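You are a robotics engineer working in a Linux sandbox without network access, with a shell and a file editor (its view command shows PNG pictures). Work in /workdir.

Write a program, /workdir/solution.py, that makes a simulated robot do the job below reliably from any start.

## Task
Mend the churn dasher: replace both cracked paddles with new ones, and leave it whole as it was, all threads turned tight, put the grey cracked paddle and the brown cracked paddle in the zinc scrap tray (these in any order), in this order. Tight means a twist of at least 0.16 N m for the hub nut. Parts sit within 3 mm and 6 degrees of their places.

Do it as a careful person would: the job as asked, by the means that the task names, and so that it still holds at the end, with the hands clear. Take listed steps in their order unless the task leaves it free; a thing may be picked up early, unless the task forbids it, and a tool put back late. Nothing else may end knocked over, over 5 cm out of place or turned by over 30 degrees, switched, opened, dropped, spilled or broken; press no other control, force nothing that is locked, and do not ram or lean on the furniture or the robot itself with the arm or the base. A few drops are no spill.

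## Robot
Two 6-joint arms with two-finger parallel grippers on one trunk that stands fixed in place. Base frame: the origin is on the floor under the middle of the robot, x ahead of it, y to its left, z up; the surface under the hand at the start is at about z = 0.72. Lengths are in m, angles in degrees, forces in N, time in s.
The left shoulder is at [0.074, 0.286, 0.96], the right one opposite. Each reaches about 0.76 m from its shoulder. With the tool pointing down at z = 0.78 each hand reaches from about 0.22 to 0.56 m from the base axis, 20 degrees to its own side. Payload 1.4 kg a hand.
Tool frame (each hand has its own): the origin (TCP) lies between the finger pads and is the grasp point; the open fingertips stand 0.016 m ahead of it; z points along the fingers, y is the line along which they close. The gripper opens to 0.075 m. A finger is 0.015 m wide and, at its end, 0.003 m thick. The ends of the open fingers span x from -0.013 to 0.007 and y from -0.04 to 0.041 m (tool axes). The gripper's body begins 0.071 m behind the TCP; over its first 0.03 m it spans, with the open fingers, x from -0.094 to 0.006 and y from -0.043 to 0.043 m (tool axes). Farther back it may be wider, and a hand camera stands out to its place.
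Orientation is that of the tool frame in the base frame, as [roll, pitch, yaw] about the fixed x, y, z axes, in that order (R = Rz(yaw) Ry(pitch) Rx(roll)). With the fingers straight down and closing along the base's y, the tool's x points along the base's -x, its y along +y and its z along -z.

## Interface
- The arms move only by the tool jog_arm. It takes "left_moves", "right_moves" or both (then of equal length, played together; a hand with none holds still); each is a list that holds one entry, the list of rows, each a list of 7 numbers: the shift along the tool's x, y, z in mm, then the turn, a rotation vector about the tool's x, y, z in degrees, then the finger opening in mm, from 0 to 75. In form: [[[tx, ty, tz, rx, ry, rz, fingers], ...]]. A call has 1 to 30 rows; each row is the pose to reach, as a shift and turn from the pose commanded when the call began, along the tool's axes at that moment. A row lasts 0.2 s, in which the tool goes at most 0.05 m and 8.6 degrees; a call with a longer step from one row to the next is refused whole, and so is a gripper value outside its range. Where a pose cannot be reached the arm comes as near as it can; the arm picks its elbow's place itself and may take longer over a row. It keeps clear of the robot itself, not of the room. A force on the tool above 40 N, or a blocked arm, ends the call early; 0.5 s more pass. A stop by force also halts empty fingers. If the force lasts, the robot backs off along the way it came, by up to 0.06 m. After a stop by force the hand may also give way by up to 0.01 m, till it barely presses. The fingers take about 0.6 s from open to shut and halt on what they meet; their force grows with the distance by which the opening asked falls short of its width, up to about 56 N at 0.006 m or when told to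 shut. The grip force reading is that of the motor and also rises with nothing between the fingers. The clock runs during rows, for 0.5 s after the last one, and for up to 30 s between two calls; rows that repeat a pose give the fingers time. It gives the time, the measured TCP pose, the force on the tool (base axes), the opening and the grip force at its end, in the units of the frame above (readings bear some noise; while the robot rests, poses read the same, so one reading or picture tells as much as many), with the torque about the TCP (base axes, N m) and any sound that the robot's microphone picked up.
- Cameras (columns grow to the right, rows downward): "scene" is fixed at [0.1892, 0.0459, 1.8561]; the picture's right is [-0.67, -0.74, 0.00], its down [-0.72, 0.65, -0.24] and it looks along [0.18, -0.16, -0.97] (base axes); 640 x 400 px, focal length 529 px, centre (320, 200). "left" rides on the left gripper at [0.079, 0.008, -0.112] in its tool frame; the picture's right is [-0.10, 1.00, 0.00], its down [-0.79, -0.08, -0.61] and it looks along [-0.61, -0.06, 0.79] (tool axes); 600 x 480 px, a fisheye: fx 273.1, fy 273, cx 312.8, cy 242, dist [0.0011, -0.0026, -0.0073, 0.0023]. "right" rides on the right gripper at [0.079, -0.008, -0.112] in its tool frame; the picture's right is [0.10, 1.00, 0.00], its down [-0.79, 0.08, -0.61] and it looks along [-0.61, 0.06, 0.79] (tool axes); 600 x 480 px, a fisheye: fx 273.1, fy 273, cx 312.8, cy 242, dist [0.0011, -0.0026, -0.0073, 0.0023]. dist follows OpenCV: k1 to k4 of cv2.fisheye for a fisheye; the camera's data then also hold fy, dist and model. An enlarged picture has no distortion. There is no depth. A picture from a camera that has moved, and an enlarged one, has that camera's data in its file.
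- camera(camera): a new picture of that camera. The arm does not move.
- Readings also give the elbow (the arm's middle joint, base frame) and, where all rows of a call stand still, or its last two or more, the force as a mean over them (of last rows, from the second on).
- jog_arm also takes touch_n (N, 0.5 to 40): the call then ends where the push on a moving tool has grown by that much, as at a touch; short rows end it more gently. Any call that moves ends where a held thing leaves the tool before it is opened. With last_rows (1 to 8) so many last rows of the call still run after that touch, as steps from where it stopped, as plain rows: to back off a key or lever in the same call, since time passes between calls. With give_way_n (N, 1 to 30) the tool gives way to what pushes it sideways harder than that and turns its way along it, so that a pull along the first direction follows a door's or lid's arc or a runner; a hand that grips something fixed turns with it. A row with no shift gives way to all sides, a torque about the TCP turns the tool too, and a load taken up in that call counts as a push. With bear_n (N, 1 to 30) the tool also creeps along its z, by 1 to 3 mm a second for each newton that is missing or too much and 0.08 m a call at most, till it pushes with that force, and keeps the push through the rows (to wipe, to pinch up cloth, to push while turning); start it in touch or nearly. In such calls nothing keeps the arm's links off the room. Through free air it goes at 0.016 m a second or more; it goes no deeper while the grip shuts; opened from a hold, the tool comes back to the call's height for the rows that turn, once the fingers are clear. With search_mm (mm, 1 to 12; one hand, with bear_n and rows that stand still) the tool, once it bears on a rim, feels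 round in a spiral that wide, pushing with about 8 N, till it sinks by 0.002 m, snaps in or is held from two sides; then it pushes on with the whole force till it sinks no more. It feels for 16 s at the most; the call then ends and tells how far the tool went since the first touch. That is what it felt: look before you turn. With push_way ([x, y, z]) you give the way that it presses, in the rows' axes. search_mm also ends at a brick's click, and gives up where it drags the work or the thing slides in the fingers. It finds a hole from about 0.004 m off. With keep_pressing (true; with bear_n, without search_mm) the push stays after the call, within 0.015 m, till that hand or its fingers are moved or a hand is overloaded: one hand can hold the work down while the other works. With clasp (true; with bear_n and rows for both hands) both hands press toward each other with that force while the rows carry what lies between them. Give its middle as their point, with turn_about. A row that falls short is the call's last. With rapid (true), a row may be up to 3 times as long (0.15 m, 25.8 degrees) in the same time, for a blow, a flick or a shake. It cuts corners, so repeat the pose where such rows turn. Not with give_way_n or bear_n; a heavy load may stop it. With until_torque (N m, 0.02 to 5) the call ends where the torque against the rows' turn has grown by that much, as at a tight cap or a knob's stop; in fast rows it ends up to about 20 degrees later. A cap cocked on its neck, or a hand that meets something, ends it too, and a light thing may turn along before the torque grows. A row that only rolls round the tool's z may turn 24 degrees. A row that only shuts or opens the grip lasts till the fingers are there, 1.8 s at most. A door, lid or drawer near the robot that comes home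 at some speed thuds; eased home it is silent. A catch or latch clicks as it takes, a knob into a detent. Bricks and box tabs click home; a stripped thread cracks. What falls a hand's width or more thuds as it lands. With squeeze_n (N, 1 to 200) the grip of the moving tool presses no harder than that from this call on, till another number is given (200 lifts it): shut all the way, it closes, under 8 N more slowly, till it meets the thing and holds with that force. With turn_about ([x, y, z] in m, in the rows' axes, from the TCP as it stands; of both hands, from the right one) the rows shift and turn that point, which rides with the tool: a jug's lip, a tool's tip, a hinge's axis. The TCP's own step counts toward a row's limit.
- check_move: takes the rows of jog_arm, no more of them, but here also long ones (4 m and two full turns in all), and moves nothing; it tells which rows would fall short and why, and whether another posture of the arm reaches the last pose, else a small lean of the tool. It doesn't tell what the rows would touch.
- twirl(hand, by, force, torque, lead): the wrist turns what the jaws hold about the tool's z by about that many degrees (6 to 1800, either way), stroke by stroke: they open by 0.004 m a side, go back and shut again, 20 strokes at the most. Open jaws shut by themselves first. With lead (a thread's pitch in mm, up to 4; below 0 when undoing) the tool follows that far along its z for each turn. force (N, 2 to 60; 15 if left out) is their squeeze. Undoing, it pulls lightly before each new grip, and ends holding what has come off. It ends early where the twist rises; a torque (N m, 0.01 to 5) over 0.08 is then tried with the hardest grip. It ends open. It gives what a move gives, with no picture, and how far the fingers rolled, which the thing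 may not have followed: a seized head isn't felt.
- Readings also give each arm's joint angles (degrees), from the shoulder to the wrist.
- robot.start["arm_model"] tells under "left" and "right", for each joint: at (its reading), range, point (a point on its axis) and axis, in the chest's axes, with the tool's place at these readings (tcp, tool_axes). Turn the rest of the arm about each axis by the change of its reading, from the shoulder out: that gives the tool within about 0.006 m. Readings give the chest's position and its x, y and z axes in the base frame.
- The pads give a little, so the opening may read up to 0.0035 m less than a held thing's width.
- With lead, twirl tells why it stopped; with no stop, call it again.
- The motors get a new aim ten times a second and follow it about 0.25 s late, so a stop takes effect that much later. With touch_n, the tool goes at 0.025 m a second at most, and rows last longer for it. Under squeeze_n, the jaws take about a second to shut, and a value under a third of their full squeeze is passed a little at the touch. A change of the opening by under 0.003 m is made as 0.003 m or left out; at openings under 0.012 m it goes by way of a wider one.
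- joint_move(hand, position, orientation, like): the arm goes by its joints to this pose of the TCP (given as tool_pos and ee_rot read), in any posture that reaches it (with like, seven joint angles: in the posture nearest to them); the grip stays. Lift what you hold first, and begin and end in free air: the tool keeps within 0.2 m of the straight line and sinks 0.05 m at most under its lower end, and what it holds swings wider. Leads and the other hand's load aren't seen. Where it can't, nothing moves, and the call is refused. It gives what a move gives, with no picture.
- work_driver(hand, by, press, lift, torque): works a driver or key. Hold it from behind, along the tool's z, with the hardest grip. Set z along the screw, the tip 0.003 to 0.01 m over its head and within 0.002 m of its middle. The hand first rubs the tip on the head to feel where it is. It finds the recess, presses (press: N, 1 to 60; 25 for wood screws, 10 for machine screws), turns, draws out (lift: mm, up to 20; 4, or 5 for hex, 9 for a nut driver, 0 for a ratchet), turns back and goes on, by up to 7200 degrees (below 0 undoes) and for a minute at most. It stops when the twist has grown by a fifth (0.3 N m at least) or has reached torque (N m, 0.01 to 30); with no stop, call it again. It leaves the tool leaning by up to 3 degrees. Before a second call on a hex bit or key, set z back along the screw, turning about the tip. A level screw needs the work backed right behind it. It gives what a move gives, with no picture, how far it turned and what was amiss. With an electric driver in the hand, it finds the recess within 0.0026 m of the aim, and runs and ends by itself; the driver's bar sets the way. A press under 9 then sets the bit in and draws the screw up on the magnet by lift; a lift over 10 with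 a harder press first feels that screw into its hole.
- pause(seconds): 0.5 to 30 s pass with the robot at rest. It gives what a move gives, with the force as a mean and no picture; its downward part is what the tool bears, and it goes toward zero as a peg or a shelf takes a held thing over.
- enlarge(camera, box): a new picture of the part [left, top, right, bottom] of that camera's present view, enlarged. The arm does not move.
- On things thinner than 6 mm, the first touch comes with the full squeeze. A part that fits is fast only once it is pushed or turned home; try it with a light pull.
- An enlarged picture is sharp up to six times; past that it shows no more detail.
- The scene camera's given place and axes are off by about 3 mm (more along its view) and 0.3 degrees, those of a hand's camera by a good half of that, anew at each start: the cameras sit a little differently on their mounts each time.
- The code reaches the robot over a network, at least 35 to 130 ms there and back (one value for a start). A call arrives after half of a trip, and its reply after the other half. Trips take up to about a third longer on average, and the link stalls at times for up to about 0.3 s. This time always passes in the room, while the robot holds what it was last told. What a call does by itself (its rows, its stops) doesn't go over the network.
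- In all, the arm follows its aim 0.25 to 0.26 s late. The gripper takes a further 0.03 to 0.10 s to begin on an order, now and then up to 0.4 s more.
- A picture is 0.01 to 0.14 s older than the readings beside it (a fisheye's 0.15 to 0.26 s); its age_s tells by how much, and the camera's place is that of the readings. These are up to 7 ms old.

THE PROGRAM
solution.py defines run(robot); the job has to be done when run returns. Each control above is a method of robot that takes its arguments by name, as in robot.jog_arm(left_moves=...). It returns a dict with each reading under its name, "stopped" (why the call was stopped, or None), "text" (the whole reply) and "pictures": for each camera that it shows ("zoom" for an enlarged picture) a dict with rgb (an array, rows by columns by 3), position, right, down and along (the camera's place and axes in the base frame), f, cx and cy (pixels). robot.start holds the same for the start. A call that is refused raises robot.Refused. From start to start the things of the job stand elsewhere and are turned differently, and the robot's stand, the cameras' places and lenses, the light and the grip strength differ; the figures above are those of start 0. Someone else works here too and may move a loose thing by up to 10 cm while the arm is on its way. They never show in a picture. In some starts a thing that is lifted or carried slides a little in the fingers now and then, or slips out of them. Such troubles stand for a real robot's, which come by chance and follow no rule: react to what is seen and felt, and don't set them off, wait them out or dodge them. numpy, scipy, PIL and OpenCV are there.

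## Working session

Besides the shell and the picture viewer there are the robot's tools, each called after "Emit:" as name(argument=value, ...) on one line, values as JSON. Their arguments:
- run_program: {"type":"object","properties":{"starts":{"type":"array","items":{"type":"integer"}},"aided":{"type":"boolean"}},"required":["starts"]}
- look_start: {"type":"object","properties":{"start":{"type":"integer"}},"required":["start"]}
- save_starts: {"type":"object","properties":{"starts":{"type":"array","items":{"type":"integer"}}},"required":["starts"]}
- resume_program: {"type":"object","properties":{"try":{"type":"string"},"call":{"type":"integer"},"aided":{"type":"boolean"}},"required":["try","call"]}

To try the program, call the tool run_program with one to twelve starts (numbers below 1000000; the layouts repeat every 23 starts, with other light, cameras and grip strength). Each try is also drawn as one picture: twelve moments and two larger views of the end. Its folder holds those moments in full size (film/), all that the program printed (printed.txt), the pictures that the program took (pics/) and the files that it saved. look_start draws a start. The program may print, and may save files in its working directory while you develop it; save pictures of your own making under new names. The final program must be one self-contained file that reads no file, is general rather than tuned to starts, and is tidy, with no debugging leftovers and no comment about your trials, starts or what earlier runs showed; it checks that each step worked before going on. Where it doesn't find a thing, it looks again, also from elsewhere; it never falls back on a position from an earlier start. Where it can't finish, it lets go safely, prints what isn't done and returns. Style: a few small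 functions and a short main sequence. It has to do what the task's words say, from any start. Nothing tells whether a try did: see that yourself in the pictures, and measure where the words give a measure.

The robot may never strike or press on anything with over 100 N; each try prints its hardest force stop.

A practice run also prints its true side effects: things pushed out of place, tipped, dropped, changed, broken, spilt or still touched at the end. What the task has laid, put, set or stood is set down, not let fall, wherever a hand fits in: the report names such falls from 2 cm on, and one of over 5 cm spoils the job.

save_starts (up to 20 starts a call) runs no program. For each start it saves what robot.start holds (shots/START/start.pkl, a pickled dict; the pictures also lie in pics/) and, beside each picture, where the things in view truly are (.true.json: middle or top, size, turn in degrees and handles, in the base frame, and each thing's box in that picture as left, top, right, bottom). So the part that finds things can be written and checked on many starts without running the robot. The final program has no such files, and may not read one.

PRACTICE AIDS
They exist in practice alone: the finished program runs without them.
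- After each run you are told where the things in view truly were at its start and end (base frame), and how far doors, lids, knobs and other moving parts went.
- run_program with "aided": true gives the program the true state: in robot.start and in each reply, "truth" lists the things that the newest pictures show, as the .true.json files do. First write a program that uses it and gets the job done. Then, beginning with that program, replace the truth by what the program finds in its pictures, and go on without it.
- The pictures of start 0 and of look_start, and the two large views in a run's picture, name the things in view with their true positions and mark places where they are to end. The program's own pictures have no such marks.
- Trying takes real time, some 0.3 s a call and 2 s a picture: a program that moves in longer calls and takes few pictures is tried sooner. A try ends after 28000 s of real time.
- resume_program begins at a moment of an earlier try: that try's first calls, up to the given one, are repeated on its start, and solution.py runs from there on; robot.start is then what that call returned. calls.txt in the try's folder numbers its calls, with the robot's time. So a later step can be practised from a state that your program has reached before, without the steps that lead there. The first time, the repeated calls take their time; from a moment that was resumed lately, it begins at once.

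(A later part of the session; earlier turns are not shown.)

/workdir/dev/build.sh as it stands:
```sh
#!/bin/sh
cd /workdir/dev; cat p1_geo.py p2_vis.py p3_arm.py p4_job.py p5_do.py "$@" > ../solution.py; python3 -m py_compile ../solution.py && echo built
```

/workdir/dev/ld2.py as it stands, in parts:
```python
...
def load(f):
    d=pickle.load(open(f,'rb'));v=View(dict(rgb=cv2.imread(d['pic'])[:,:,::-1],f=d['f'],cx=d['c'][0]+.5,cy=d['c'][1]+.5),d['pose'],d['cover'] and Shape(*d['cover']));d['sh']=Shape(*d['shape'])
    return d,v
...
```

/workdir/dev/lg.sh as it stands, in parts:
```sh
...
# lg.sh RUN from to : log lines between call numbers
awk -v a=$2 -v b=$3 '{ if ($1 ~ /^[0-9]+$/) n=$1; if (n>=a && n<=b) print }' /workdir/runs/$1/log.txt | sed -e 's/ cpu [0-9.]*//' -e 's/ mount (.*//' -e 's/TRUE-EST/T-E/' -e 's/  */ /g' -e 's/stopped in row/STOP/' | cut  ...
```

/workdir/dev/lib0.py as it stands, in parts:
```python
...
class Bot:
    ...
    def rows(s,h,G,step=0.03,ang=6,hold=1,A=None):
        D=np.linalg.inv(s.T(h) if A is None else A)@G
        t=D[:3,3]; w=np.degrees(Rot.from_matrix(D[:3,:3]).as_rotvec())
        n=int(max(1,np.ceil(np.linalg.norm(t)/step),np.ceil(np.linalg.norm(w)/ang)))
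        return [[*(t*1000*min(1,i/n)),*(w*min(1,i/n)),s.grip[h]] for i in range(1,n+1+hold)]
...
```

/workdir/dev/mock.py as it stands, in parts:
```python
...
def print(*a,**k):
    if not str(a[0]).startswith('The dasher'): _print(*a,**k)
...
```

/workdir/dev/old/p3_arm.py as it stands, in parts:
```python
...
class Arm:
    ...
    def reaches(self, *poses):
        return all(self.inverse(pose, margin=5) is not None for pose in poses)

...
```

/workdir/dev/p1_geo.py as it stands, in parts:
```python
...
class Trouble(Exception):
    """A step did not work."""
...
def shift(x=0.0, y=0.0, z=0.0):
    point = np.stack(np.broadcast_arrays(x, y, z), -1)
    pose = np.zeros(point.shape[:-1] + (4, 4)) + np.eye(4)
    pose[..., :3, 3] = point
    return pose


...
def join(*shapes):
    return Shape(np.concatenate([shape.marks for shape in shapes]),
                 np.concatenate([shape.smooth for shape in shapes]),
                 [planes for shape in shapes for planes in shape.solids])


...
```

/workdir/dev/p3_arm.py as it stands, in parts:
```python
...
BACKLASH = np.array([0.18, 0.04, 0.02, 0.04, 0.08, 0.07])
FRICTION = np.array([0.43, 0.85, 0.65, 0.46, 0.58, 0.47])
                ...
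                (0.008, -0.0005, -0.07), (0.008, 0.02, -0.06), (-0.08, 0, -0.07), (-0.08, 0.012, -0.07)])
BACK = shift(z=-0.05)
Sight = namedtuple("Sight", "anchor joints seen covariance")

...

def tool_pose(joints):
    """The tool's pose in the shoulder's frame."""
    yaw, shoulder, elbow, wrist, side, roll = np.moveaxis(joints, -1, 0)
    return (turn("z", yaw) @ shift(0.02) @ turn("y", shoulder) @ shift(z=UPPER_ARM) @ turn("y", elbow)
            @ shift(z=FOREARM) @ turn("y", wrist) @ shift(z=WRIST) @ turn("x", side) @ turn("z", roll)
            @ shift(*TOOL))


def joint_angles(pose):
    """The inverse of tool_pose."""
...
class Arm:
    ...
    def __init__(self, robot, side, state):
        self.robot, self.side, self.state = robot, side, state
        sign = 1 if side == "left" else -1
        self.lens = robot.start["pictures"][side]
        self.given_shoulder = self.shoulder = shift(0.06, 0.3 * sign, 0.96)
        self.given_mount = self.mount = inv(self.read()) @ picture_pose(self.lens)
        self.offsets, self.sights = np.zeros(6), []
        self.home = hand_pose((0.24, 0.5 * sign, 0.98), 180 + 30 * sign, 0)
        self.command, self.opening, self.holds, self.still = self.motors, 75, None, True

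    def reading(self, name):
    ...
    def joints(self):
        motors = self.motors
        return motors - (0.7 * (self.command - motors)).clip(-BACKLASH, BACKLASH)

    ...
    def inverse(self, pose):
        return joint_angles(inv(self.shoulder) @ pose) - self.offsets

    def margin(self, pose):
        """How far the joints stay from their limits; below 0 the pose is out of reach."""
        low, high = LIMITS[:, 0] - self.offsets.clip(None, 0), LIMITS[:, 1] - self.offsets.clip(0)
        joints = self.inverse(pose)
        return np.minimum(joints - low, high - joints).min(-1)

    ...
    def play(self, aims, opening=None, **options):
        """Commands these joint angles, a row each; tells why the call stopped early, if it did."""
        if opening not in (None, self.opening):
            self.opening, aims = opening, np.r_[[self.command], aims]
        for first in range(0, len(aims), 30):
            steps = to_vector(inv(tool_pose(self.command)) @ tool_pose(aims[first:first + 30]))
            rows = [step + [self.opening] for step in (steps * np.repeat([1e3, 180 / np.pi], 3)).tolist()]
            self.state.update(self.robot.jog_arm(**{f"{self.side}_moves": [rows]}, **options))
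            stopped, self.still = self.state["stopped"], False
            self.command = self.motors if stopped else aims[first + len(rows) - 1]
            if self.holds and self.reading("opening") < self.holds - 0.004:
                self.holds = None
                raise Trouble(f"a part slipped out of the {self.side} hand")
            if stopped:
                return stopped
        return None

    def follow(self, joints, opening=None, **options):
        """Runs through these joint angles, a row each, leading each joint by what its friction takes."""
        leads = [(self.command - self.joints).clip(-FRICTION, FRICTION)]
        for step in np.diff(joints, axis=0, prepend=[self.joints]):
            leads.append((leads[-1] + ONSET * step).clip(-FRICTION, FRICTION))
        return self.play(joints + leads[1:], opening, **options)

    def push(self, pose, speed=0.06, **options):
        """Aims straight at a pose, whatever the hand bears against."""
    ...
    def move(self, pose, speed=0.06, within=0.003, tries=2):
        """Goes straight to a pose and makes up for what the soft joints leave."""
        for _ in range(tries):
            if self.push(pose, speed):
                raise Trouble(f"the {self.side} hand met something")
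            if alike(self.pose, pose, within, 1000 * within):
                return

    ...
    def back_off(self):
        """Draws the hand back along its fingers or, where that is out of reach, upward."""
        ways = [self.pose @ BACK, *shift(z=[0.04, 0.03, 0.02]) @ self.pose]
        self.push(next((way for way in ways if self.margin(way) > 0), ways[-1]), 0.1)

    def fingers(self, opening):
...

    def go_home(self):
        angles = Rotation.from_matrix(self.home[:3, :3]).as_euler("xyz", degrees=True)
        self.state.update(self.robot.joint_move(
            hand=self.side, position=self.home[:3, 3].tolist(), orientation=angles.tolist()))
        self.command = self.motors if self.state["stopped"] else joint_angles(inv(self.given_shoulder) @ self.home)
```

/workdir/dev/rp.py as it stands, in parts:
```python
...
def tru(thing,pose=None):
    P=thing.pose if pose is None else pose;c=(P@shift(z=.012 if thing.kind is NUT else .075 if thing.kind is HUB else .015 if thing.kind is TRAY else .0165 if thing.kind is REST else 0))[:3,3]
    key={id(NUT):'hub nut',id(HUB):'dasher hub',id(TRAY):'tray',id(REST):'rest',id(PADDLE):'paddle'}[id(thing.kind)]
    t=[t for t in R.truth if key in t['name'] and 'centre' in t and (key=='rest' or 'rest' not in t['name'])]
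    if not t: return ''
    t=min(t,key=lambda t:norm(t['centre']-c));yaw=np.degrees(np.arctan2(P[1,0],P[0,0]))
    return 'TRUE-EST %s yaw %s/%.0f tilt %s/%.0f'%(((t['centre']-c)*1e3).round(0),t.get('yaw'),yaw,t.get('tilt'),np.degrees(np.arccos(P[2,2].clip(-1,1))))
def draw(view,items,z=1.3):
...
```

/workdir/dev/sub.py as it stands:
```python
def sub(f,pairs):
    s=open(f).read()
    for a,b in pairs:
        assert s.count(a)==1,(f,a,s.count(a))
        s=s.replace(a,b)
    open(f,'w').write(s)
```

```bash
cd /workdir/dev; for s in 0 2 5 13; do echo == $s; grep -E "tighten|GAUGE hub nut" ../runs/013_start$s/log.txt | grep -vE "travel|move<" | sed -e 's/\[[-0-9. |]*\] err//' -e 's/TRUE-EST/T/' -e 's/stopped in row/STOP/' -e 's/  */ /g' | cut -c1-190 | tail -32; done
```

```text
== 0
 GAUGE hub nut #293 [0.47 0.39 0.16] n111 d(0.7 -0.0 -1.0|0.0 1.0 -0.1) => -1.0 T [-2. -0. 0.] yaw -104.0/0 tilt 0/0 cpu 0.4 
296 541.3 r fingers<tighten<screw_on_nut 1 (-1.6 0.2 -2.6|-0.0 0.1 -0.2) q [58.] F [1. 0. 2.] Mz -0.03 op 29.9 T [-2. -0. 0.] yaw -103.0/0 tilt 0/0
297 542.5 r tighten<screw_on_nut 3 (-0.1 -0.7 -0.0|-0.0 0.0 0.2) q [57.] F [-3. -1. 0.] Mz 0.08 op 29.8 T [-2. -0. 0.] yaw -110.0/0 tilt 0/0
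298 543.5 r tighten<screw_on_nut 2 (-0.2 0.0 -0.0|-0.0 0.0 0.3) q [57.] F [-1. -1. 1.] Mz 0.08 op 29.8 T [-2. -0. 0.] yaw -114.0/0 tilt 0/0
299 544.5 r tighten<screw_on_nut 2 (-0.0 -0.7 -0.1|0.1 -0.0 0.4) q [57.] F [-2. -0. 1.] Mz 0.03 op 29.8 T [-2. -0. 0.] yaw -118.0/0 tilt 0/0
300 545.5 r tighten<screw_on_nut 2 (0.1 -1.8 -0.0|-0.0 0.0 0.1) q [57.] F [ 0. -1. -1.] Mz 0.08 op 29.8 T [-2. -0. 0.] yaw -122.0/0 tilt 0/0
301 546.5 r tighten<screw_on_nut 2 (-0.1 -0.8 -0.3|-0.0 0.0 0.5) q [57.] F [-3. -2. 1.] Mz 0.06 op 29.8 T [-2. -0. 0.] yaw -126.0/0 tilt 0/0
302 547.5 r tighten<screw_on_nut 2 (-0.2 -0.8 -0.3|0.0 -0.0 0.6) q [57.] F [-1. -2. 2.] Mz 0.05 op 29.8 T [-2. -0. 0.] yaw -130.0/0 tilt 0/0
303 548.5 r tighten<screw_on_nut 2 (-0.3 -0.9 -0.3|-0.0 -0.1 0.5) q [57.] F [ 0. -1. 1.] Mz 0.02 op 29.8 T [-2. -0. 0.] yaw -134.0/0 tilt 0/0
304 549.6 r tighten<screw_on_nut 2 (-0.3 -0.9 -0.3|-0.1 -0.0 0.3) q [57.] F [-0. -1. 0.] Mz 0.06 op 29.6 T [-2. -0. 0.] yaw -138.0/0 tilt 0/0
305 550.6 r tighten<screw_on_nut 2 (-0.5 -0.9 -0.4|-0.1 -0.1 0.2) q [57.] F [-2. -1. 1.] Mz 0.07 op 29.6 T [-2. -0. 0.] yaw -142.0/0 tilt 0/0
306 551.6 r tighten<screw_on_nut 2 (-0.5 -0.7 -0.4|-0.2 -0.2 0.3) q [57.] F [-3. -2. 1.] Mz 0.07 op 29.6 T [-2. -0. 0.] yaw -146.0/0 tilt 0/0
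307 552.6 r tighten<screw_on_nut 2 (-0.6 -0.4 -0.3|-0.1 -0.1 0.3) q [56.] F [-2. -0. -0.] Mz -0.01 op 29.6 T [-2. -0. 0.] yaw -150.0/0 tilt 0/0
308 553.6 r tighten<screw_on_nut 2 (-0.9 -0.4 -0.6|-0.1 -0.1 0.4) q [56.] F [-5. -2. -0.] Mz 0.07 op 29.6 T [-2. -0. 0.] yaw -154.0/0 tilt 0/0
309 554.6 r tighten<screw_on_nut 2 (-0.9 -0.7 -0.4|-0.2 -0.2 0.1) q [56.] F [-4. -0. -1.] Mz 0.08 op 29.6 T [-2. -0. 0.] yaw -158.0/0 tilt 0/0
310 555.6 r tighten<screw_on_nut 2 (-0.7 -0.8 -0.2|0.0 0.1 0.3) q [55.] F [-1. 0. 0.] Mz 0.11 op 29.6 T [-2. -0. 0.] yaw -161.0/0 tilt 0/0
311 556.6 r tighten<screw_on_nut 2 (-1.0 -0.8 -0.5|0.0 0.1 0.5) q [55.] F [-4. -1. -0.] Mz 0.10 op 29.6 T [-2. -0. 0.] yaw -165.0/0 tilt 0/0
312 557.6 r tighten<screw_on_nut 2 (-1.0 -0.8 -0.6|-0.1 0.1 0.3) q [55.] F [-5. -1. -1.] Mz 0.10 op 29.6 T [-2. -0. 0.] yaw -169.0/0 tilt 0/0
313 559.0 r fingers<tighten<screw_on_nut 1 (-1.2 -1.5 -0.0|0.0 0.1 0.3) q [55.] F [0. 0. 0.] Mz -0.01 op 59.7 T [-2. -0. 0.] yaw -170.0/0 tilt 0/0
314 560.4 r back_off<tighten<screw_on_nut 4 (-1.7 1.1 -2.8|-0.2 0.4 0.3) q [47.] F [-1. -1. -2.] Mz 0.04 op 59.7 T [-2. -0. 0.] yaw -170.0/0 tilt 0/0
 GAUGE hub nut #318 [0.42 0.16 0.12] n111 d(0.6 0.1 -1.2|-0.1 0.9 -0.0) => -1.2 T [-2. -0. -0.] yaw -170.0/0 tilt 0/0 cpu 0.3 
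321 569.5 r stroke<tighten<screw_on_nut 5 (-0.5 2.2 -0.7|0.1 -0.1 0.3) q [54.] F [-7. -2. -2.] Mz -0.02 op 59.7 T [-2. -0. -0.] yaw -170.0/0 tilt 0/0
322 572.0 r stroke<tighten<screw_on_nut 9 (0.2 -2.1 2.2|-0.6 -0.5 73.1) q [58.] F [-1. 1. 0.] Mz -0.08 op 29.8 STOP 7 (right hand): the torque grew by the amount asked; the commanded pose is
323 573.0 r fingers<tighten<screw_on_nut 1 (0.2 -2.4 2.2|-0.6 -0.5 72.9) q [58.] F [ 0. -0. -0.] Mz 0.00 op 59.8 T [-2. -0. -1.] yaw 115.0/0 tilt 0/0
324 574.4 r back_off<tighten<screw_on_nut 4 (-1.8 -0.2 -1.2|0.0 0.2 0.3) q [54.] F [-1. -0. -2.] Mz -0.02 op 59.8 T [-2. -0. -1.] yaw 115.0/0 tilt 0/0
 GAUGE hub nut #328 [0.51 0.48 0.22] n115 d(-0.3 -0.0 -0.5|0.1 0.5 -0.0) => -0.5 T [-3. 1. 0.] yaw 115.0/0 tilt 0/0 cpu 0.3 
331 582.5 r fingers<tighten<screw_on_nut 1 (-1.3 0.3 -3.4|0.8 0.5 -0.1) q [56.] F [1. 1. 1.] Mz 0.03 op 29.6 T [-3. 1. 0.] yaw 115.0/0 tilt 0/0
332 583.7 r tighten<screw_on_nut 3 (-0.2 0.2 -0.4|-0.3 0.0 2.8) q [56.] F [3. 1. 1.] Mz 0.44 op 29.6 T [-3. 1. 0.] yaw 110.0/0 tilt 0/0
333 584.9 r tighten<screw_on_nut 3 (0.0 0.2 -0.2|-0.4 -0.2 3.5) q [57.] F [2. 1. 2.] Mz 0.48 op 29.6 T [-3. 1. 0.] yaw 108.0/0 tilt 0/0
334 586.1 r tighten<screw_on_nut 3 (-0.2 0.1 -0.2|-0.6 -0.2 3.8) q [57.] F [-3. -0. -2.] Mz 0.55 op 29.6 T [-3. 1. 0.] yaw 104.0/0 tilt 0/0
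335 587.3 r fingers<tighten<screw_on_nut 1 (-0.6 -0.5 -0.1|-0.1 0.2 0.7) q [56.] F [-3. -0. -1.] Mz 0.08 op 59.7 T [-3. 1. 0.] yaw 106.0/0 tilt 0/0
336 588.7 r back_off<tighten<screw_on_nut 4 (-0.8 -1.8 -0.4|-0.1 0.3 -0.2) q [51.] F [-2. 0. -1.] Mz 0.03 op 59.7 T [-3. 1. 0.] yaw 106.0/0 tilt 0/0
== 2
298 534.9 r back_off<tighten<screw_on_nut 4 (-0.2 0.3 -2.4|0.1 0.2 0.0) q [58.] F [ 2. -1. -1.] Mz 0.01 op 59.7 T [-2. -0. -1.] yaw 19.0/0 tilt 0/0
 GAUGE hub nut #302 [0.48 0.17 0.15] n111 d(0.6 -0.0 -1.7|0.1 1.1 -0.0) => -1.7 T [-2. -0. -1.] yaw 19.0/0 tilt 0/0 cpu 0.6 
305 542.0 r fingers<tighten<screw_on_nut 1 (0.3 -0.3 -4.7|0.1 0.1 -0.2) q [62.] F [-2. -1. 2.] Mz -0.02 op 30.8 T [-2. -0. -1.] yaw 19.0/0 tilt 0/0
306 543.2 r tighten<screw_on_nut 3 (-0.2 0.1 0.1|-0.1 0.0 -0.0) q [62.] F [ 0. -0. 2.] Mz 0.09 op 30.8 T [-2. -0. -1.] yaw 11.0/0 tilt 0/0
307 544.2 r tighten<screw_on_nut 2 (-0.2 -0.1 0.1|-0.1 0.0 0.1) q [62.] F [ 1. -0. 3.] Mz 0.08 op 30.8 T [-2. -0. -1.] yaw 8.0/0 tilt 0/0
308 545.3 r tighten<screw_on_nut 2 (-0.4 -0.1 -0.4|-0.1 0.2 0.2) q [62.] F [-5. -0. 1.] Mz 0.08 op 30.8 T [-2. -0. -1.] yaw 4.0/0 tilt 0/0
309 546.3 r tighten<screw_on_nut 2 (-0.2 -0.1 -0.1|-0.1 0.2 0.4) q [62.] F [2. 1. 3.] Mz 0.02 op 30.8 T [-2. -0. -1.] yaw 0.0/0 tilt 0/0
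310 547.4 r tighten<screw_on_nut 2 (-0.2 -0.1 0.4|-0.1 0.0 0.3) q [62.] F [3. 0. 0.] Mz 0.05 op 30.8 T [-2. -0. -1.] yaw -4.0/0 tilt 0/0
311 548.4 r tighten<screw_on_nut 2 (-0.3 0.2 -0.3|-0.2 0.0 0.2) q [62.] F [-4. -0. 0.] Mz 0.07 op 30.8 T [-2. -0. -1.] yaw -8.0/0 tilt 0/0
312 549.4 r tighten<screw_on_nut 2 (-0.3 0.0 -0.4|-0.1 0.2 0.5) q [62.] F [-4. -0. 1.] Mz 0.06 op 30.8 T [-2. -0. -1.] yaw -12.0/0 tilt 0/0
313 550.4 r tighten<screw_on_nut 2 (-0.3 -0.1 -0.4|-0.2 0.3 0.2) q [62.] F [ 2. -0. 1.] Mz 0.05 op 30.8 T [-2. -0. -1.] yaw -16.0/0 tilt 0/0
314 551.5 r tighten<screw_on_nut 2 (-0.2 -0.2 0.1|-0.2 0.1 0.3) q [62.] F [ 2. -0. 1.] Mz 0.07 op 30.8 T [-2. -0. -1.] yaw -20.0/0 tilt 0/0
315 552.5 r tighten<screw_on_nut 2 (-0.4 -0.2 0.0|-0.3 -0.0 0.4) q [62.] F [-4. 0. -1.] Mz 0.06 op 30.8 T [-2. -0. -1.] yaw -24.0/0 tilt 0/0
316 553.5 r tighten<screw_on_nut 2 (-0.8 -0.1 -0.3|-0.1 0.5 0.1) q [61.] F [-6. -0. 0.] Mz 0.03 op 30.6 T [-2. -0. -1.] yaw -28.0/0 tilt 0/0
317 554.5 r tighten<screw_on_nut 2 (-0.7 -0.4 -0.1|-0.3 0.2 0.4) q [61.] F [3. 0. 2.] Mz 0.01 op 30.6 T [-2. -0. -1.] yaw -31.0/0 tilt 0/0
318 555.5 r tighten<screw_on_nut 2 (-0.7 -0.2 -0.1|-0.5 -0.1 0.0) q [62.] F [-1. 0. -0.] Mz 0.05 op 30.6 T [-2. -0. -1.] yaw -36.0/0 tilt 0/0
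319 556.6 r tighten<screw_on_nut 2 (-1.0 -0.6 -0.4|-0.4 -0.2 0.4) q [62.] F [-2. 1. 2.] Mz -0.01 op 30.6 T [-2. -0. -1.] yaw -39.0/0 tilt 0/0
320 557.6 r tighten<screw_on_nut 2 (-1.1 -0.6 -0.5|-0.4 -0.0 0.4) q [61.] F [-4. 2. -0.] Mz 0.07 op 30.6 T [-2. -0. -1.] yaw -43.0/0 tilt 0/0
321 558.6 r tighten<screw_on_nut 2 (-1.2 -0.7 -0.5|-0.3 0.1 0.2) q [61.] F [-2. 0. 1.] Mz 0.06 op 30.6 T [-2. -0. -1.] yaw -47.0/0 tilt 0/0
322 559.6 r fingers<tighten<screw_on_nut 1 (-1.0 -0.5 -0.5|-0.3 -0.0 0.2) q [61.] F [-2. 0. 0.] Mz 0.06 op 59.7 T [-2. -0. -1.] yaw -47.0/0 tilt 0/0
323 561.0 r back_off<tighten<screw_on_nut 4 (-0.4 0.5 -0.5|0.3 0.2 0.1) q [53.] F [-0. 1. -1.] Mz 0.02 op 59.7 T [-2. -0. -1.] yaw -47.0/0 tilt 0/0
 GAUGE hub nut #327 [0.44 0.41 0.22] n111 d(0.3 -0.1 -1.3|0.3 0.5 -0.0) => -1.3 T [-3. -0. 0.] yaw -47.0/0 tilt 0/0 cpu 0.9 
330 570.2 r stroke<tighten<screw_on_nut 6 (0.2 2.2 -1.8|0.0 0.2 0.2) q [57.] F [-6. 0. -2.] Mz -0.05 op 59.7 T [-3. -0. 0.] yaw -47.0/0 tilt 0/0
331 572.5 r stroke<tighten<screw_on_nut 11 (3.9 0.1 1.0|-0.2 -1.6 109.4) q [61.] F [-1. 0. 0.] Mz -0.08 op 29.8 STOP 7 (right hand): the torque grew by the amount asked; the commanded pose i
332 573.5 r fingers<tighten<screw_on_nut 1 (2.3 -0.6 1.3|-0.1 -1.2 109.2) q [61.] F [-0. -0. -0.] Mz -0.03 op 59.7 T [-3. -0. 0.] yaw -82.0/0 tilt 0/0
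333 574.9 r back_off<tighten<screw_on_nut 4 (-1.8 0.9 0.0|-0.0 1.0 0.0) q [55.] F [ 1. 0. -2.] Mz -0.01 op 59.7 T [-3. -0. 0.] yaw -82.0/0 tilt 0/0
 GAUGE hub nut #337 [0.43 0.41 0.22] n112 d(-0.2 -0.1 -0.5|-0.1 0.2 -0.0) => -0.5 T [-4. -0. 1.] yaw -82.0/0 tilt 0/0 cpu 0.6 
340 583.0 r fingers<tighten<screw_on_nut 1 (-5.1 -0.4 0.5|-0.1 0.9 -0.3) q [61.] F [1. 0. 4.] Mz -0.05 op 29.9 T [-4. -0. 1.] yaw -82.0/0 tilt 0/0
341 584.5 r tighten<screw_on_nut 3 (-1.2 0.1 -0.1|-0.1 0.3 2.4) q [61.] F [-1. 0. -0.] Mz 0.42 op 29.6 T [-4. -0. 1.] yaw -82.0/0 tilt 0/0
342 585.7 r tighten<screw_on_nut 3 (-1.2 -0.1 0.1|-0.2 0.5 4.4) q [60.] F [-2. 0. 0.] Mz 0.70 op 29.6 T [-4. -0. 1.] yaw -82.0/0 tilt 0/0
343 586.7 r fingers<tighten<screw_on_nut 1 (-1.3 -4.9 -0.0|-0.9 0.5 0.5) q [61.] F [-3. -0. -1.] Mz 0.03 op 59.7 T [-4. -0. 1.] yaw -82.0/0 tilt 0/0
344 588.1 r back_off<tighten<screw_on_nut 4 (-4.0 -1.0 0.2|0.0 1.1 0.1) q [54.] F [-0. -1. -1.] Mz 0.05 op 59.7 T [-4. -0. 1.] yaw -82.0/0 tilt 0/0
== 5
251 432.5 r stroke<tighten<screw_on_nut 10 (-0.4 -0.0 2.3|-0.3 0.1 0.2) q [53.] F [-3. 0. 0.] Mz 0.07 op 30.8 T [-1. -2. -2.] yaw -166.0/0 tilt 0/0
252 435.5 r stroke<tighten<screw_on_nut 10 (1.0 0.2 -0.8|0.1 0.1 -0.1) q [53.] F [-5. -1. -1.] Mz -0.03 op 59.9 T [-1. -2. -2.] yaw -166.0/0 tilt 0/0
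253 439.1 r stroke<tighten<screw_on_nut 10 (-0.2 -0.1 1.2|-0.1 0.5 0.5) q [53.] F [-8. -1. -0.] Mz 0.03 op 30.0 T [-1. -2. -3.] yaw 36.0/0 tilt 0/0
254 442.1 r stroke<tighten<screw_on_nut 10 (1.3 -0.3 -0.5|0.2 -0.2 -0.0) q [54.] F [ 1. -0. 0.] Mz -0.04 op 59.9 T [-1. -2. -3.] yaw 36.0/0 tilt 0/0
255 445.6 r stroke<tighten<screw_on_nut 10 (-0.3 -0.0 1.5|0.0 0.3 0.4) q [53.] F [-2. 1. -1.] Mz 0.09 op 30.8 T [-1. -2. -3.] yaw -123.0/0 tilt 0/0
256 448.6 r stroke<tighten<screw_on_nut 10 (1.3 -0.5 -0.1|-0.0 0.3 0.2) q [52.] F [-6. -0. -1.] Mz -0.04 op 59.9 T [-1. -2. -3.] yaw -123.0/0 tilt 0/0
257 452.1 r stroke<tighten<screw_on_nut 10 (-0.1 0.6 1.8|0.2 0.2 0.6) q [54.] F [ 0. -0. 0.] Mz 0.07 op 30.2 T [-1. -2. -4.] yaw 75.0/0 tilt 0/0
258 455.1 r stroke<tighten<screw_on_nut 10 (1.2 0.2 -0.6|-0.1 -0.2 0.0) q [54.] F [-2. -0. -1.] Mz -0.05 op 60.2 T [-1. -2. -4.] yaw 75.0/0 tilt 0/0
259 458.5 r stroke<tighten<screw_on_nut 10 (0.0 -0.6 2.0|-0.2 0.1 0.4) q [54.] F [0. 1. 1.] Mz 0.08 op 30.8 T [-1. -2. -4.] yaw -84.0/0 tilt 0/0
260 461.6 r stroke<tighten<screw_on_nut 10 (0.9 0.7 0.1|0.3 0.1 0.2) q [53.] F [-2. -1. -0.] Mz 0.01 op 59.9 T [-1. -2. -4.] yaw -84.0/0 tilt 0/0
261 464.6 r stroke<tighten<screw_on_nut 10 (-0.3 -0.7 2.4|-0.1 0.1 0.2) q [54.] F [-6. -0. 1.] Mz 0.05 op 30.2 T [-1. -2. -5.] yaw 115.0/0 tilt 0/0
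262 467.6 r stroke<tighten<screw_on_nut 10 (0.9 0.1 -0.9|0.3 0.3 0.1) q [53.] F [-6. -2. -2.] Mz -0.06 op 60.2 T [-1. -2. -5.] yaw 115.0/0 tilt 0/0
263 471.2 r stroke<tighten<screw_on_nut 10 (0.4 -1.8 0.9|-0.1 0.0 0.3) q [54.] F [-2. 0. 1.] Mz 0.09 op 30.0 T [-1. -2. -5.] yaw -36.0/0 tilt 0/0
264 474.2 r stroke<tighten<screw_on_nut 10 (1.7 -0.3 -0.7|-0.1 -0.2 -0.1) q [54.] F [ 0. 0. -0.] Mz -0.06 op 59.9 T [-1. -2. -5.] yaw -36.0/0 tilt 0/0
265 477.6 r stroke<tighten<screw_on_nut 10 (-0.2 -0.2 1.2|-0.1 0.0 0.5) q [54.] F [-4. 1. 0.] Mz 0.05 op 31.1 T [-1. -2. -6.] yaw 164.0/0 tilt 0/0
266 480.6 r stroke<tighten<screw_on_nut 10 (0.4 -0.7 -0.6|0.1 -0.0 0.1) q [54.] F [-3. -1. -1.] Mz -0.04 op 59.9 T [-1. -2. -6.] yaw 164.0/0 tilt 0/0
267 484.0 r stroke<tighten<screw_on_nut 10 (-0.7 1.0 1.7|0.0 0.3 0.5) q [54.] F [-6. -0. -0.] Mz 0.06 op 30.2 T [-1. -2. -7.] yaw 3.0/0 tilt 0/0
268 487.0 r stroke<tighten<screw_on_nut 10 (1.3 -0.4 -0.4|-0.1 -0.2 -0.2) q [54.] F [-5. -1. -1.] Mz -0.09 op 60.2 T [-1. -2. -7.] yaw 3.0/0 tilt 0/0
269 490.5 r stroke<tighten<screw_on_nut 10 (-0.2 -0.8 1.2|-0.1 0.3 0.2) q [54.] F [-1. -0. -0.] Mz 0.04 op 30.8 T [-1. -2. -7.] yaw -156.0/0 tilt 0/0
270 493.5 r stroke<tighten<screw_on_nut 10 (1.7 -0.0 -0.2|0.0 -0.4 -0.1) q [54.] F [-3. -0. -0.] Mz -0.03 op 59.9 T [-1. -2. -7.] yaw -156.0/0 tilt 0/0
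271 496.3 r stroke<tighten<screw_on_nut 10 (0.5 -2.1 1.5|-0.3 0.2 51.9) q [57.] F [2. 1. 3.] Mz -0.06 op 30.8 STOP 8 (right hand): the torque grew by the amount asked; the commanded pose is 
272 497.3 r fingers<tighten<screw_on_nut 1 (0.5 -2.0 1.4|-0.3 0.2 51.9) q [57.] F [2. 1. 0.] Mz -0.03 op 59.6 T [-1. -2. -7.] yaw 99.0/0 tilt 0/0
273 498.7 r back_off<tighten<screw_on_nut 4 (-1.9 -0.9 -1.1|-0.0 0.3 0.3) q [52.] F [-1. -1. -3.] Mz 0.07 op 59.6 T [-1. -2. -7.] yaw 99.0/0 tilt 0/0
 GAUGE hub nut #277 [0.45 0.15 0.13] n111 d(0.2 -0.0 -0.7|-0.3 0.5 0.0) => -0.7 T [-2. -2. 1.] yaw 99.0/0 tilt 0/0 cpu 0.5 
280 506.5 r fingers<tighten<screw_on_nut 1 (-2.6 -0.3 -3.1|0.0 0.4 0.2) q [57.] F [ 0. -1. 3.] Mz 0.01 op 30.8 T [-2. -2. 1.] yaw 99.0/0 tilt 0/0
281 507.7 r tighten<screw_on_nut 3 (-0.0 -0.4 0.2|-0.2 0.0 2.3) q [57.] F [-1. -0. 2.] Mz 0.35 op 30.8 T [-2. -2. 1.] yaw 98.0/0 tilt 0/0
282 508.9 r tighten<screw_on_nut 3 (-0.1 -0.3 0.7|-0.2 -0.1 1.3) q [57.] F [2. 0. 4.] Mz 0.16 op 30.2 T [-2. -2. -0.] yaw 98.0/0 tilt 0/0
283 510.0 r tighten<screw_on_nut 2 (-1.6 -0.5 0.3|-0.0 0.4 0.3) q [57.] F [-3. 1. 2.] Mz 0.08 op 29.7 T [-2. -2. 1.] yaw 98.0/0 tilt 0/0
284 511.0 r tighten<screw_on_nut 2 (-1.8 -0.2 0.6|-0.0 0.4 2.6) q [57.] F [-2. 1. 1.] Mz 0.40 op 29.7 T [-2. -2. 1.] yaw 98.0/0 tilt 0/0
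285 512.2 r tighten<screw_on_nut 3 (-2.1 -0.6 0.4|0.0 0.5 4.4) q [57.] F [-1. 0. 3.] Mz 0.67 op 29.7 T [-2. -2. -0.] yaw 98.0/0 tilt 0/0
286 513.2 r fingers<tighten<screw_on_nut 1 (-1.0 0.2 0.3|0.3 0.1 0.7) q [57.] F [-2. -1. 0.] Mz 0.04 op 59.6 T [-2. -2. 1.] yaw 98.0/0 tilt 0/0
287 514.6 r back_off<tighten<screw_on_nut 4 (-1.1 -0.5 -1.8|-0.2 0.2 0.0) q [52.] F [ 0. -0. -1.] Mz 0.04 op 59.6 T [-2. -2. 1.] yaw 98.0/0 tilt 0/0
== 13
328 576.3 r tighten<screw_on_nut 2 (0.2 0.4 -0.4|0.0 -0.1 0.2) q [44.] F [ 2. -0. 1.] Mz 0.09 op 30.0 T [-3. -0. 0.] yaw 144.0/-1 tilt 0/0
329 577.3 r tighten<screw_on_nut 2 (0.3 0.6 0.1|-0.0 -0.2 0.3) q [44.] F [1. 0. 1.] Mz 0.04 op 30.0 T [-3. -0. 0.] yaw 140.0/-1 tilt 0/0
330 578.2 r tighten<screw_on_nut 2 (0.2 0.5 -0.1|-0.1 -0.2 0.7) q [44.] F [-2. -0. 1.] Mz 0.09 op 30.0 T [-3. -0. 0.] yaw 136.0/-1 tilt 0/0
331 579.3 r tighten<screw_on_nut 2 (0.2 0.4 -0.1|-0.1 -0.2 0.4) q [44.] F [-2. -1. 1.] Mz 0.04 op 30.0 T [-3. -0. 0.] yaw 132.0/-1 tilt 0/0
332 580.2 r tighten<screw_on_nut 2 (0.4 0.2 0.0|-0.1 -0.2 0.4) q [44.] F [-3. -0. 1.] Mz 0.06 op 30.0 T [-3. -0. 0.] yaw 128.0/-1 tilt 0/0
333 581.2 r tighten<screw_on_nut 2 (0.4 0.1 0.0|-0.1 -0.3 0.4) q [44.] F [-2. -0. -0.] Mz 0.07 op 30.0 T [-3. -0. 0.] yaw 124.0/-1 tilt 0/0
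334 582.2 r tighten<screw_on_nut 2 (0.2 -0.0 -0.2|-0.1 -0.1 0.6) q [43.] F [ 0. -0. 1.] Mz 0.07 op 30.0 T [-3. -0. 0.] yaw 121.0/-1 tilt 0/0
335 583.2 r tighten<screw_on_nut 2 (0.2 0.1 -0.5|-0.1 -0.2 0.4) q [43.] F [-2. -0. 1.] Mz 0.07 op 30.0 T [-3. -0. 0.] yaw 117.0/-1 tilt 0/0
336 584.2 r tighten<screw_on_nut 2 (0.2 0.3 -0.5|-0.2 -0.1 0.3) q [43.] F [-8. -3. -0.] Mz 0.12 op 30.0 T [-3. -0. 0.] yaw 113.0/-1 tilt 0/0
337 585.1 r tighten<screw_on_nut 2 (0.3 0.0 -0.2|-0.1 -0.2 0.5) q [43.] F [-4. 0. 0.] Mz 0.07 op 30.0 T [-3. -0. 0.] yaw 109.0/-1 tilt 0/0
338 586.1 r tighten<screw_on_nut 2 (0.2 -0.0 -0.3|-0.2 -0.4 0.4) q [43.] F [-4. -1. -0.] Mz 0.05 op 30.0 T [-3. -0. 0.] yaw 105.0/-1 tilt 0/0
339 587.1 r tighten<screw_on_nut 2 (0.2 -0.0 -0.4|-0.3 -0.0 0.5) q [42.] F [-5. -2. 0.] Mz 0.00 op 29.8 T [-3. -0. 0.] yaw 102.0/-1 tilt 0/0
340 588.2 r tighten<screw_on_nut 2 (0.1 -0.2 -0.5|-0.3 0.1 0.5) q [41.] F [-8. -2. -1.] Mz 0.08 op 29.8 T [-3. -0. 0.] yaw 98.0/-1 tilt 0/0
341 589.2 r tighten<screw_on_nut 2 (-0.2 -0.5 -0.9|-0.1 0.1 0.7) q [41.] F [-4. 0. 1.] Mz 0.03 op 29.8 T [-3. -0. 0.] yaw 94.0/-1 tilt 0/0
342 590.6 r fingers<tighten<screw_on_nut 1 (-0.3 0.4 -0.4|-0.1 0.1 0.9) q [41.] F [-0. 1. 0.] Mz -0.02 op 59.9 T [-3. -0. 0.] yaw 94.0/-1 tilt 0/0
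343 592.0 r back_off<tighten<screw_on_nut 4 (2.7 -0.8 0.8|0.0 -0.4 0.1) q [30.] F [-4. -3. -0.] Mz 0.03 op 59.9 T [-3. -0. 0.] yaw 94.0/-1 tilt 0/0
 GAUGE hub nut #347 [0.47 0.25 0.15] n110 d(0.1 -0.1 -0.7|-0.2 0.4 -0.0) => -0.7 T [-4. -0. 1.] yaw 94.0/-0 tilt 0/0 cpu 0.2 
350 601.0 r stroke<tighten<screw_on_nut 4 (0.3 1.0 -0.7|0.1 0.1 -0.1) q [45.] F [-7. -2. -1.] Mz -0.07 op 59.9 T [-4. -0. 1.] yaw 94.0/-0 tilt 0/0
351 602.8 r stroke<tighten<screw_on_nut 8 (3.7 1.6 2.4|-0.3 -2.0 92.7) q [55.] F [-4. -2. -2.] Mz -0.07 op 29.6 STOP 6 (right hand): the torque grew by the amount asked; the commanded pose i
352 603.8 r fingers<tighten<screw_on_nut 1 (0.7 1.1 3.3|-0.1 -1.1 92.5) q [55.] F [-2. -1. -1.] Mz -0.06 op 59.7 T [-4. -0. 1.] yaw 83.0/-0 tilt 0/0
353 605.2 r back_off<tighten<screw_on_nut 4 (-1.1 -1.8 -0.3|-0.7 0.8 0.8) q [51.] F [ 2. 1. -1.] Mz -0.06 op 59.7 T [-4. -0. 1.] yaw 83.0/-0 tilt 0/0
 GAUGE hub nut #357 [0.46 0.45 0.21] n111 d(-0.1 -0.2 -0.5|-0.2 0.2 0.0) => -0.5 T [-4. 0. 1.] yaw 83.0/-0 tilt 0/0 cpu 0.2 
360 613.4 r fingers<tighten<screw_on_nut 1 (-3.5 -1.6 -2.8|-0.5 1.3 0.7) q [55.] F [1. 0. 2.] Mz -0.02 op 30.6 T [-4. 0. 1.] yaw 83.0/-0 tilt 0/0
361 614.6 r tighten<screw_on_nut 3 (-0.0 -0.3 0.0|-0.0 0.2 0.9) q [54.] F [-4. -1. -0.] Mz 0.06 op 30.6 T [-4. 0. 1.] yaw 76.0/-0 tilt 0/0
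362 615.5 r tighten<screw_on_nut 2 (-0.1 -0.2 0.2|-0.0 0.0 1.0) q [55.] F [ 2. -0. 1.] Mz 0.02 op 30.6 T [-4. 0. 1.] yaw 72.0/-0 tilt 0/0
363 616.5 r tighten<screw_on_nut 2 (0.1 -0.5 -0.3|-0.1 0.2 1.0) q [54.] F [-6. -4. -2.] Mz 0.12 op 30.6 T [-4. 0. 1.] yaw 68.0/-0 tilt 0/0
364 617.5 r tighten<screw_on_nut 2 (-0.2 -0.7 -0.3|-0.3 0.4 1.4) q [53.] F [-4. -3. -2.] Mz 0.22 op 30.4 T [-4. 0. 1.] yaw 66.0/-0 tilt 0/0
365 618.5 r tighten<screw_on_nut 2 (0.1 -0.3 0.2|-0.2 0.0 1.1) q [54.] F [2. 1. 2.] Mz 0.05 op 30.0 T [-4. 0. 1.] yaw 66.0/-0 tilt 0/0
366 619.6 r tighten<screw_on_nut 2 (-0.6 0.3 -0.0|-0.6 0.4 2.4) q [53.] F [-6. -4. -3.] Mz 0.31 op 29.6 T [-4. 0. 1.] yaw 66.0/-0 tilt 0/0
367 620.8 r tighten<screw_on_nut 3 (-0.8 -0.4 0.1|-0.5 0.4 4.4) q [53.] F [ 2. -0. -2.] Mz 0.64 op 29.6 T [-4. 0. 1.] yaw 66.0/-0 tilt 0/0
368 621.8 r fingers<tighten<screw_on_nut 1 (-3.2 -0.4 -0.4|-0.3 0.8 1.1) q [53.] F [ 0. -0. 0.] Mz 0.07 op 59.7 T [-4. 0. 1.] yaw 66.0/-0 tilt 0/0
369 623.2 r back_off<tighten<screw_on_nut 4 (-3.1 -1.2 -1.0|-0.6 0.9 0.6) q [48.] F [ 1. -1. -1.] Mz 0.04 op 59.7 T [-4. 0. 1.] yaw 66.0/-0 tilt 0/0
```

```bash
cd /workdir/dev; cat > ed.py <<'EOF'
from sub import sub
sub('p3_arm.py',[
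("""BACK = shift(z=-0.05)
Sight""","""Sight"""),
("""def tool_pose(joints):""","""def hover(hand):
    \"\"\"The pose from which a hand sees what it is about to grasp, or has let go.\"\"\"
    return shift(z=0.04) @ hand @ shift(z=-0.02)


def tool_pose(joints):"""),
("""        self.command, self.opening, self.holds, self.still = self.motors, 75, None, True
""","""        self.command, self.bias = self.motors, np.zeros(6)  # bias: what the joints lag by even in free air
        self.opening, self.holds, self.still = 75, None, True
        self.adrift = True  # after a stop the commanded pose is known only roughly
"""),
("""        return motors - (0.7 * (self.command - motors)).clip(-BACKLASH, BACKLASH)""",
 """        return motors - (0.7 * (self.command - self.bias - motors)).clip(-BACKLASH, BACKLASH)"""),
("""            self.command = self.motors if stopped else aims[first + len(rows) - 1]
""","""            self.command = self.motors + self.bias if stopped else aims[first + len(rows) - 1]
            self.adrift |= bool(stopped)
"""),
("""        leads = [(self.command - self.joints).clip(-FRICTION, FRICTION)]""",
 """        leads = [(self.command - self.bias - self.joints).clip(-FRICTION, FRICTION)]"""),
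("""        return self.play(joints + leads[1:], opening, **options)
""","""        return self.play(joints + self.bias + leads[1:], opening, **options)

    def learn(self, pose):
        \"\"\"Takes note of how far a move through free air has ended from its aim.\"\"\"
        self.bias = (self.bias + (0.4 * (self.inverse(pose) - self.joints)).clip(-0.3, 0.3)).clip(-1, 1)
"""),
("""                raise Trouble(f"the {self.side} hand met something")
""","""                raise Trouble(f"the {self.side} hand met something")
            self.learn(pose)
"""),
("""        \"\"\"Draws the hand back along its fingers or, where that is out of reach, upward.\"\"\"
        ways = [self.pose @ BACK, *shift(z=[0.04, 0.03, 0.02]) @ self.pose]
        self.push(next((way for way in ways if self.margin(way) > 0), ways[-1]), 0.1)
""","""        \"\"\"Draws the hand straight up and then back, as far as it reaches.\"\"\"
        for ways in shift(z=[0.03, 0.02, 0.01]) @ self.pose, hover(self.pose)[None]:
            for way in ways[self.margin(ways) > 0][:1]:
                self.push(way, 0.08)
"""),
("""    def go_home(self):
        angles""","""    def go_home(self):
        \"\"\"Sends the arm home by its joints, after which the commanded pose is known.\"\"\"
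        angles"""),
("""        self.command = self.motors if self.state["stopped"] else joint_angles(inv(self.given_shoulder) @ self.home)""",
 """        self.adrift = bool(self.state["stopped"])
        self.command = self.motors if self.adrift else joint_angles(inv(self.given_shoulder) @ self.home)"""),
])
EOF
python3 ed.py; grep -n "BACK\b" p*.py; grep -h "joint_move" ../runs/013_start0/calls.txt | head -3; python3 - <<'EOF'
import pickle
L=pickle.load(open('/workdir/runs/013_start0/rec.pkl','rb'))
print(L[1][1]);print(L[1][2]['text'])
for l in L:
    if isinstance(l[2],dict) and l[2].get('stopped'): print(l[0],{k:v for k,v in l[1].items() if 'moves' not in k},l[2]['stopped'])
EOF
```

```text
p5_do.py:17:    for way in (lambda hand: shift(z=lift) @ hand, lambda hand: hand @ BACK):
p5_do.py:21:    for way, enough in ((np.eye(4), 0.008), (BACK, 0.02)):
p5_do.py:99:    bench.travel(arm, before @ leg.twin @ grasp.pose @ BACK, grasp.opening)
1 1.0 s joint_move
2 2.8 s joint_move
{'hand': 'right', 'position': [0.24, -0.5, 0.98], 'orientation': [180.0, 0.0, 150.00000000000003]}
time_s: 1.0
left_tool_pos: [0.2704, 0.041, 1.0038]
left_ee_rot: [180.0, 0.5, 179.6]
left_force: [-0.5, 0.4, 0.4]
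left_ft_torque: [-0.01, -0.02, -0.02]
left_opening: 0.075
left_grip_force: 0.2
left_joint angles: [45.7, 20.5, 0.0, 74.8, 84.4, 90.4, 45.3]
left_elbow: [0.1381, 0.22, 1.2069]
right_tool_pos: [0.2376, -0.497, 0.9803]
right_ee_rot: [-180.0, -0.7, 150.8]
right_force: [-2.0, 1.6, -1.2]
right_ft_torque: [-0.04, 0.04, 0.07]
right_opening: 0.075
right_grip_force: 0.1
right_joint angles: [-45.3, 8.2, 0.0, 95.8, 76.6, 90.2, -16.0]
right_elbow: [0.1011, -0.341, 1.2211]
chest position: [-0.0001, -0.0, 0.96]
chest axes: [[1.0, 0.0, 0.0], [0.0, 1.0, 0.0], [0.0, 0.0, 1.0]]
jog_arm {'rapid': True} stopped in row 16 (right hand): the held thing left the tool; the commanded pose is now the measured one
jog_arm {'rapid': True, 'until_torque': 0.25} stopped in row 7 (right hand): the torque grew by the amount asked; the commanded pose is now the measured one
```

```bash
cd /workdir/dev; python3 - <<'EOF'
import pickle,numpy as np,collections
R=pickle.load(open('../v/rows.pkl','rb'));G=collections.defaultdict(list)
for r in R:
    tag=r[2].replace('brown_','').replace('grey_','').replace('new_','')
    G[tag].append((round(r[4]/(10+max(r[5],.35*r[6])),2),round(r[3],2),int(r[7]),r[0]+'/'+r[1]))
for k,v in G.items():
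    v.sort();print(k,len(v),'med',v[len(v)//2][0],' '.join('%.2f(%.2f,%d,%s)'%x for x in v[:9]))
EOF
```

```text
find_dasher 38 med 0.66 0.56(0.56,3,5/003) 0.57(0.57,2,2/003) 0.58(0.58,999,14/003) 0.60(0.60,999,20/003) 0.61(0.61,10,16/003) 0.62(0.62,3,7/003) 0.63(0.63,999,11/003) 0.64(0.64,2,3/003) 0.64(0.64,999,14/004)
find_scrap_tray 24 med 0.67 0.57(0.60,999,14/005) 0.59(0.60,999,11/005) 0.60(0.61,999,20/005) 0.61(0.62,999,7/006) 0.62(0.63,999,2/005) 0.64(0.63,999,2/006) 0.64(0.63,999,5/005) 0.64(0.64,999,0/005) 0.65(0.65,999,5/006)
find_paddle_rest 40 med 0.54 0.13(0.13,575,3/010) 0.17(0.17,769,3/008) 0.18(0.18,583,3/009) 0.20(0.19,210,11/010) 0.20(0.19,212,11/008) 0.20(0.20,31,11/016) 0.21(0.21,190,11/009) 0.23(0.23,147,11/007) 0.23(0.27,770,3/007)
look_dasher 193 med 0.64 0.27(0.27,37,22/139) 0.28(0.28,43,22/127) 0.28(0.28,60,22/150) 0.29(0.28,31,22/156) 0.31(0.30,34,22/133) 0.32(0.31,34,22/115) 0.32(0.31,44,22/121) 0.32(0.32,35,22/109) 0.33(0.33,46,22/145)
gauge_hub_nut 65 med 0.48 0.37(0.37,4,7/275) 0.39(0.39,4,7/323) 0.39(0.40,0,7/021) 0.40(0.41,1,11/033) 0.41(0.40,3,7/279) 0.42(0.41,3,3/278) 0.42(0.42,2,20/308) 0.42(0.42,3,0/251) 0.42(0.42,3,11/332)
inspect_hub_nut 48 med 0.48 0.41(0.40,4,7/259) 0.41(0.41,1,11/261) 0.41(0.41,1,7/088) 0.42(0.41,3,11/086) 0.44(0.43,1,3/061) 0.44(0.44,4,3/228) 0.44(0.44,5,11/265) 0.45(0.44,2,2/057) 0.45(0.44,2,20/089)
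find_hub_nut 8 med 0.67 0.59(0.59,1,11/252) 0.62(0.62,1,13/089) 0.63(0.63,5,7/249) 0.64(0.64,1,0/064) 0.67(0.68,4,7/248) 0.69(0.69,1,13/088) 0.70(0.70,1,11/251) 0.75(0.75,1,0/063)
look_paddle 151 med 0.7 0.13(0.12,68,20/367) 0.13(0.13,97,7/358) 0.15(0.15,58,20/338) 0.19(0.18,58,3/297) 0.20(0.19,58,7/344) 0.21(0.21,53,14/362) 0.21(0.21,74,14/391) 0.28(0.27,53,2/379) 0.32(0.32,1,16/393)
inspect_paddle 160 med 0.7 0.50(0.49,4,11/232) 0.51(0.51,3,3/202) 0.54(0.54,3,7/129) 0.54(0.54,4,7/228) 0.54(0.54,5,3/152) 0.56(0.55,4,5/151) 0.57(0.57,0,5/175) 0.57(0.57,4,13/124) 0.57(0.57,4,7/111)
look_paddle_rest 44 med 0.63 0.34(0.33,8,20/140) 0.52(0.52,9,5/113) 0.53(0.53,2,20/146) 0.54(0.53,11,20/143) 0.56(0.56,4,5/116) 0.57(0.57,8,16/115) 0.58(0.58,3,13/134) 0.58(0.58,5,17/140) 0.59(0.59,1,20/192)
gauge_paddle 22 med 0.78 0.69(0.69,2,7/192) 0.69(0.69,2,7/242) 0.70(0.70,2,11/245) 0.71(0.74,2,17/233) 0.72(0.72,1,2/207) 0.73(0.75,2,13/234) 0.74(0.74,2,13/184) 0.74(0.74,2,5/164) 0.76(0.75,2,20/235)
look_hub_nut 23 med 0.59 0.05(0.05,87,11/248) 0.09(0.09,85,7/245) 0.49(0.49,2,7/252) 0.54(0.54,2,11/255) 0.55(0.56,2,22/085) 0.55(0.56,3,7/098) 0.56(0.56,2,2/210) 0.57(0.57,2,11/096) 0.58(0.58,1,3/217)
look_scrap_tray 13 med 0.62 0.54(0.53,5,14/381) 0.59(0.58,5,20/384) 0.59(0.59,5,2/397) 0.60(0.60,11,0/349) 0.60(0.60,15,5/320) 0.62(0.62,6,13/406) 0.62(0.62,14,5/300) 0.67(0.66,5,16/410) 0.68(0.67,7,20/357)
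find_paddle 31 med 0.61 0.16(0.24,166,3/301) 0.17(0.17,76,3/300) 0.18(0.18,130,3/308) 0.25(0.25,147,3/306) 0.26(0.26,67,3/312) 0.30(0.30,226,3/307) 0.31(0.31,132,7/349) 0.31(0.33,108,3/302) 0.40(0.40,85,7/347)
```

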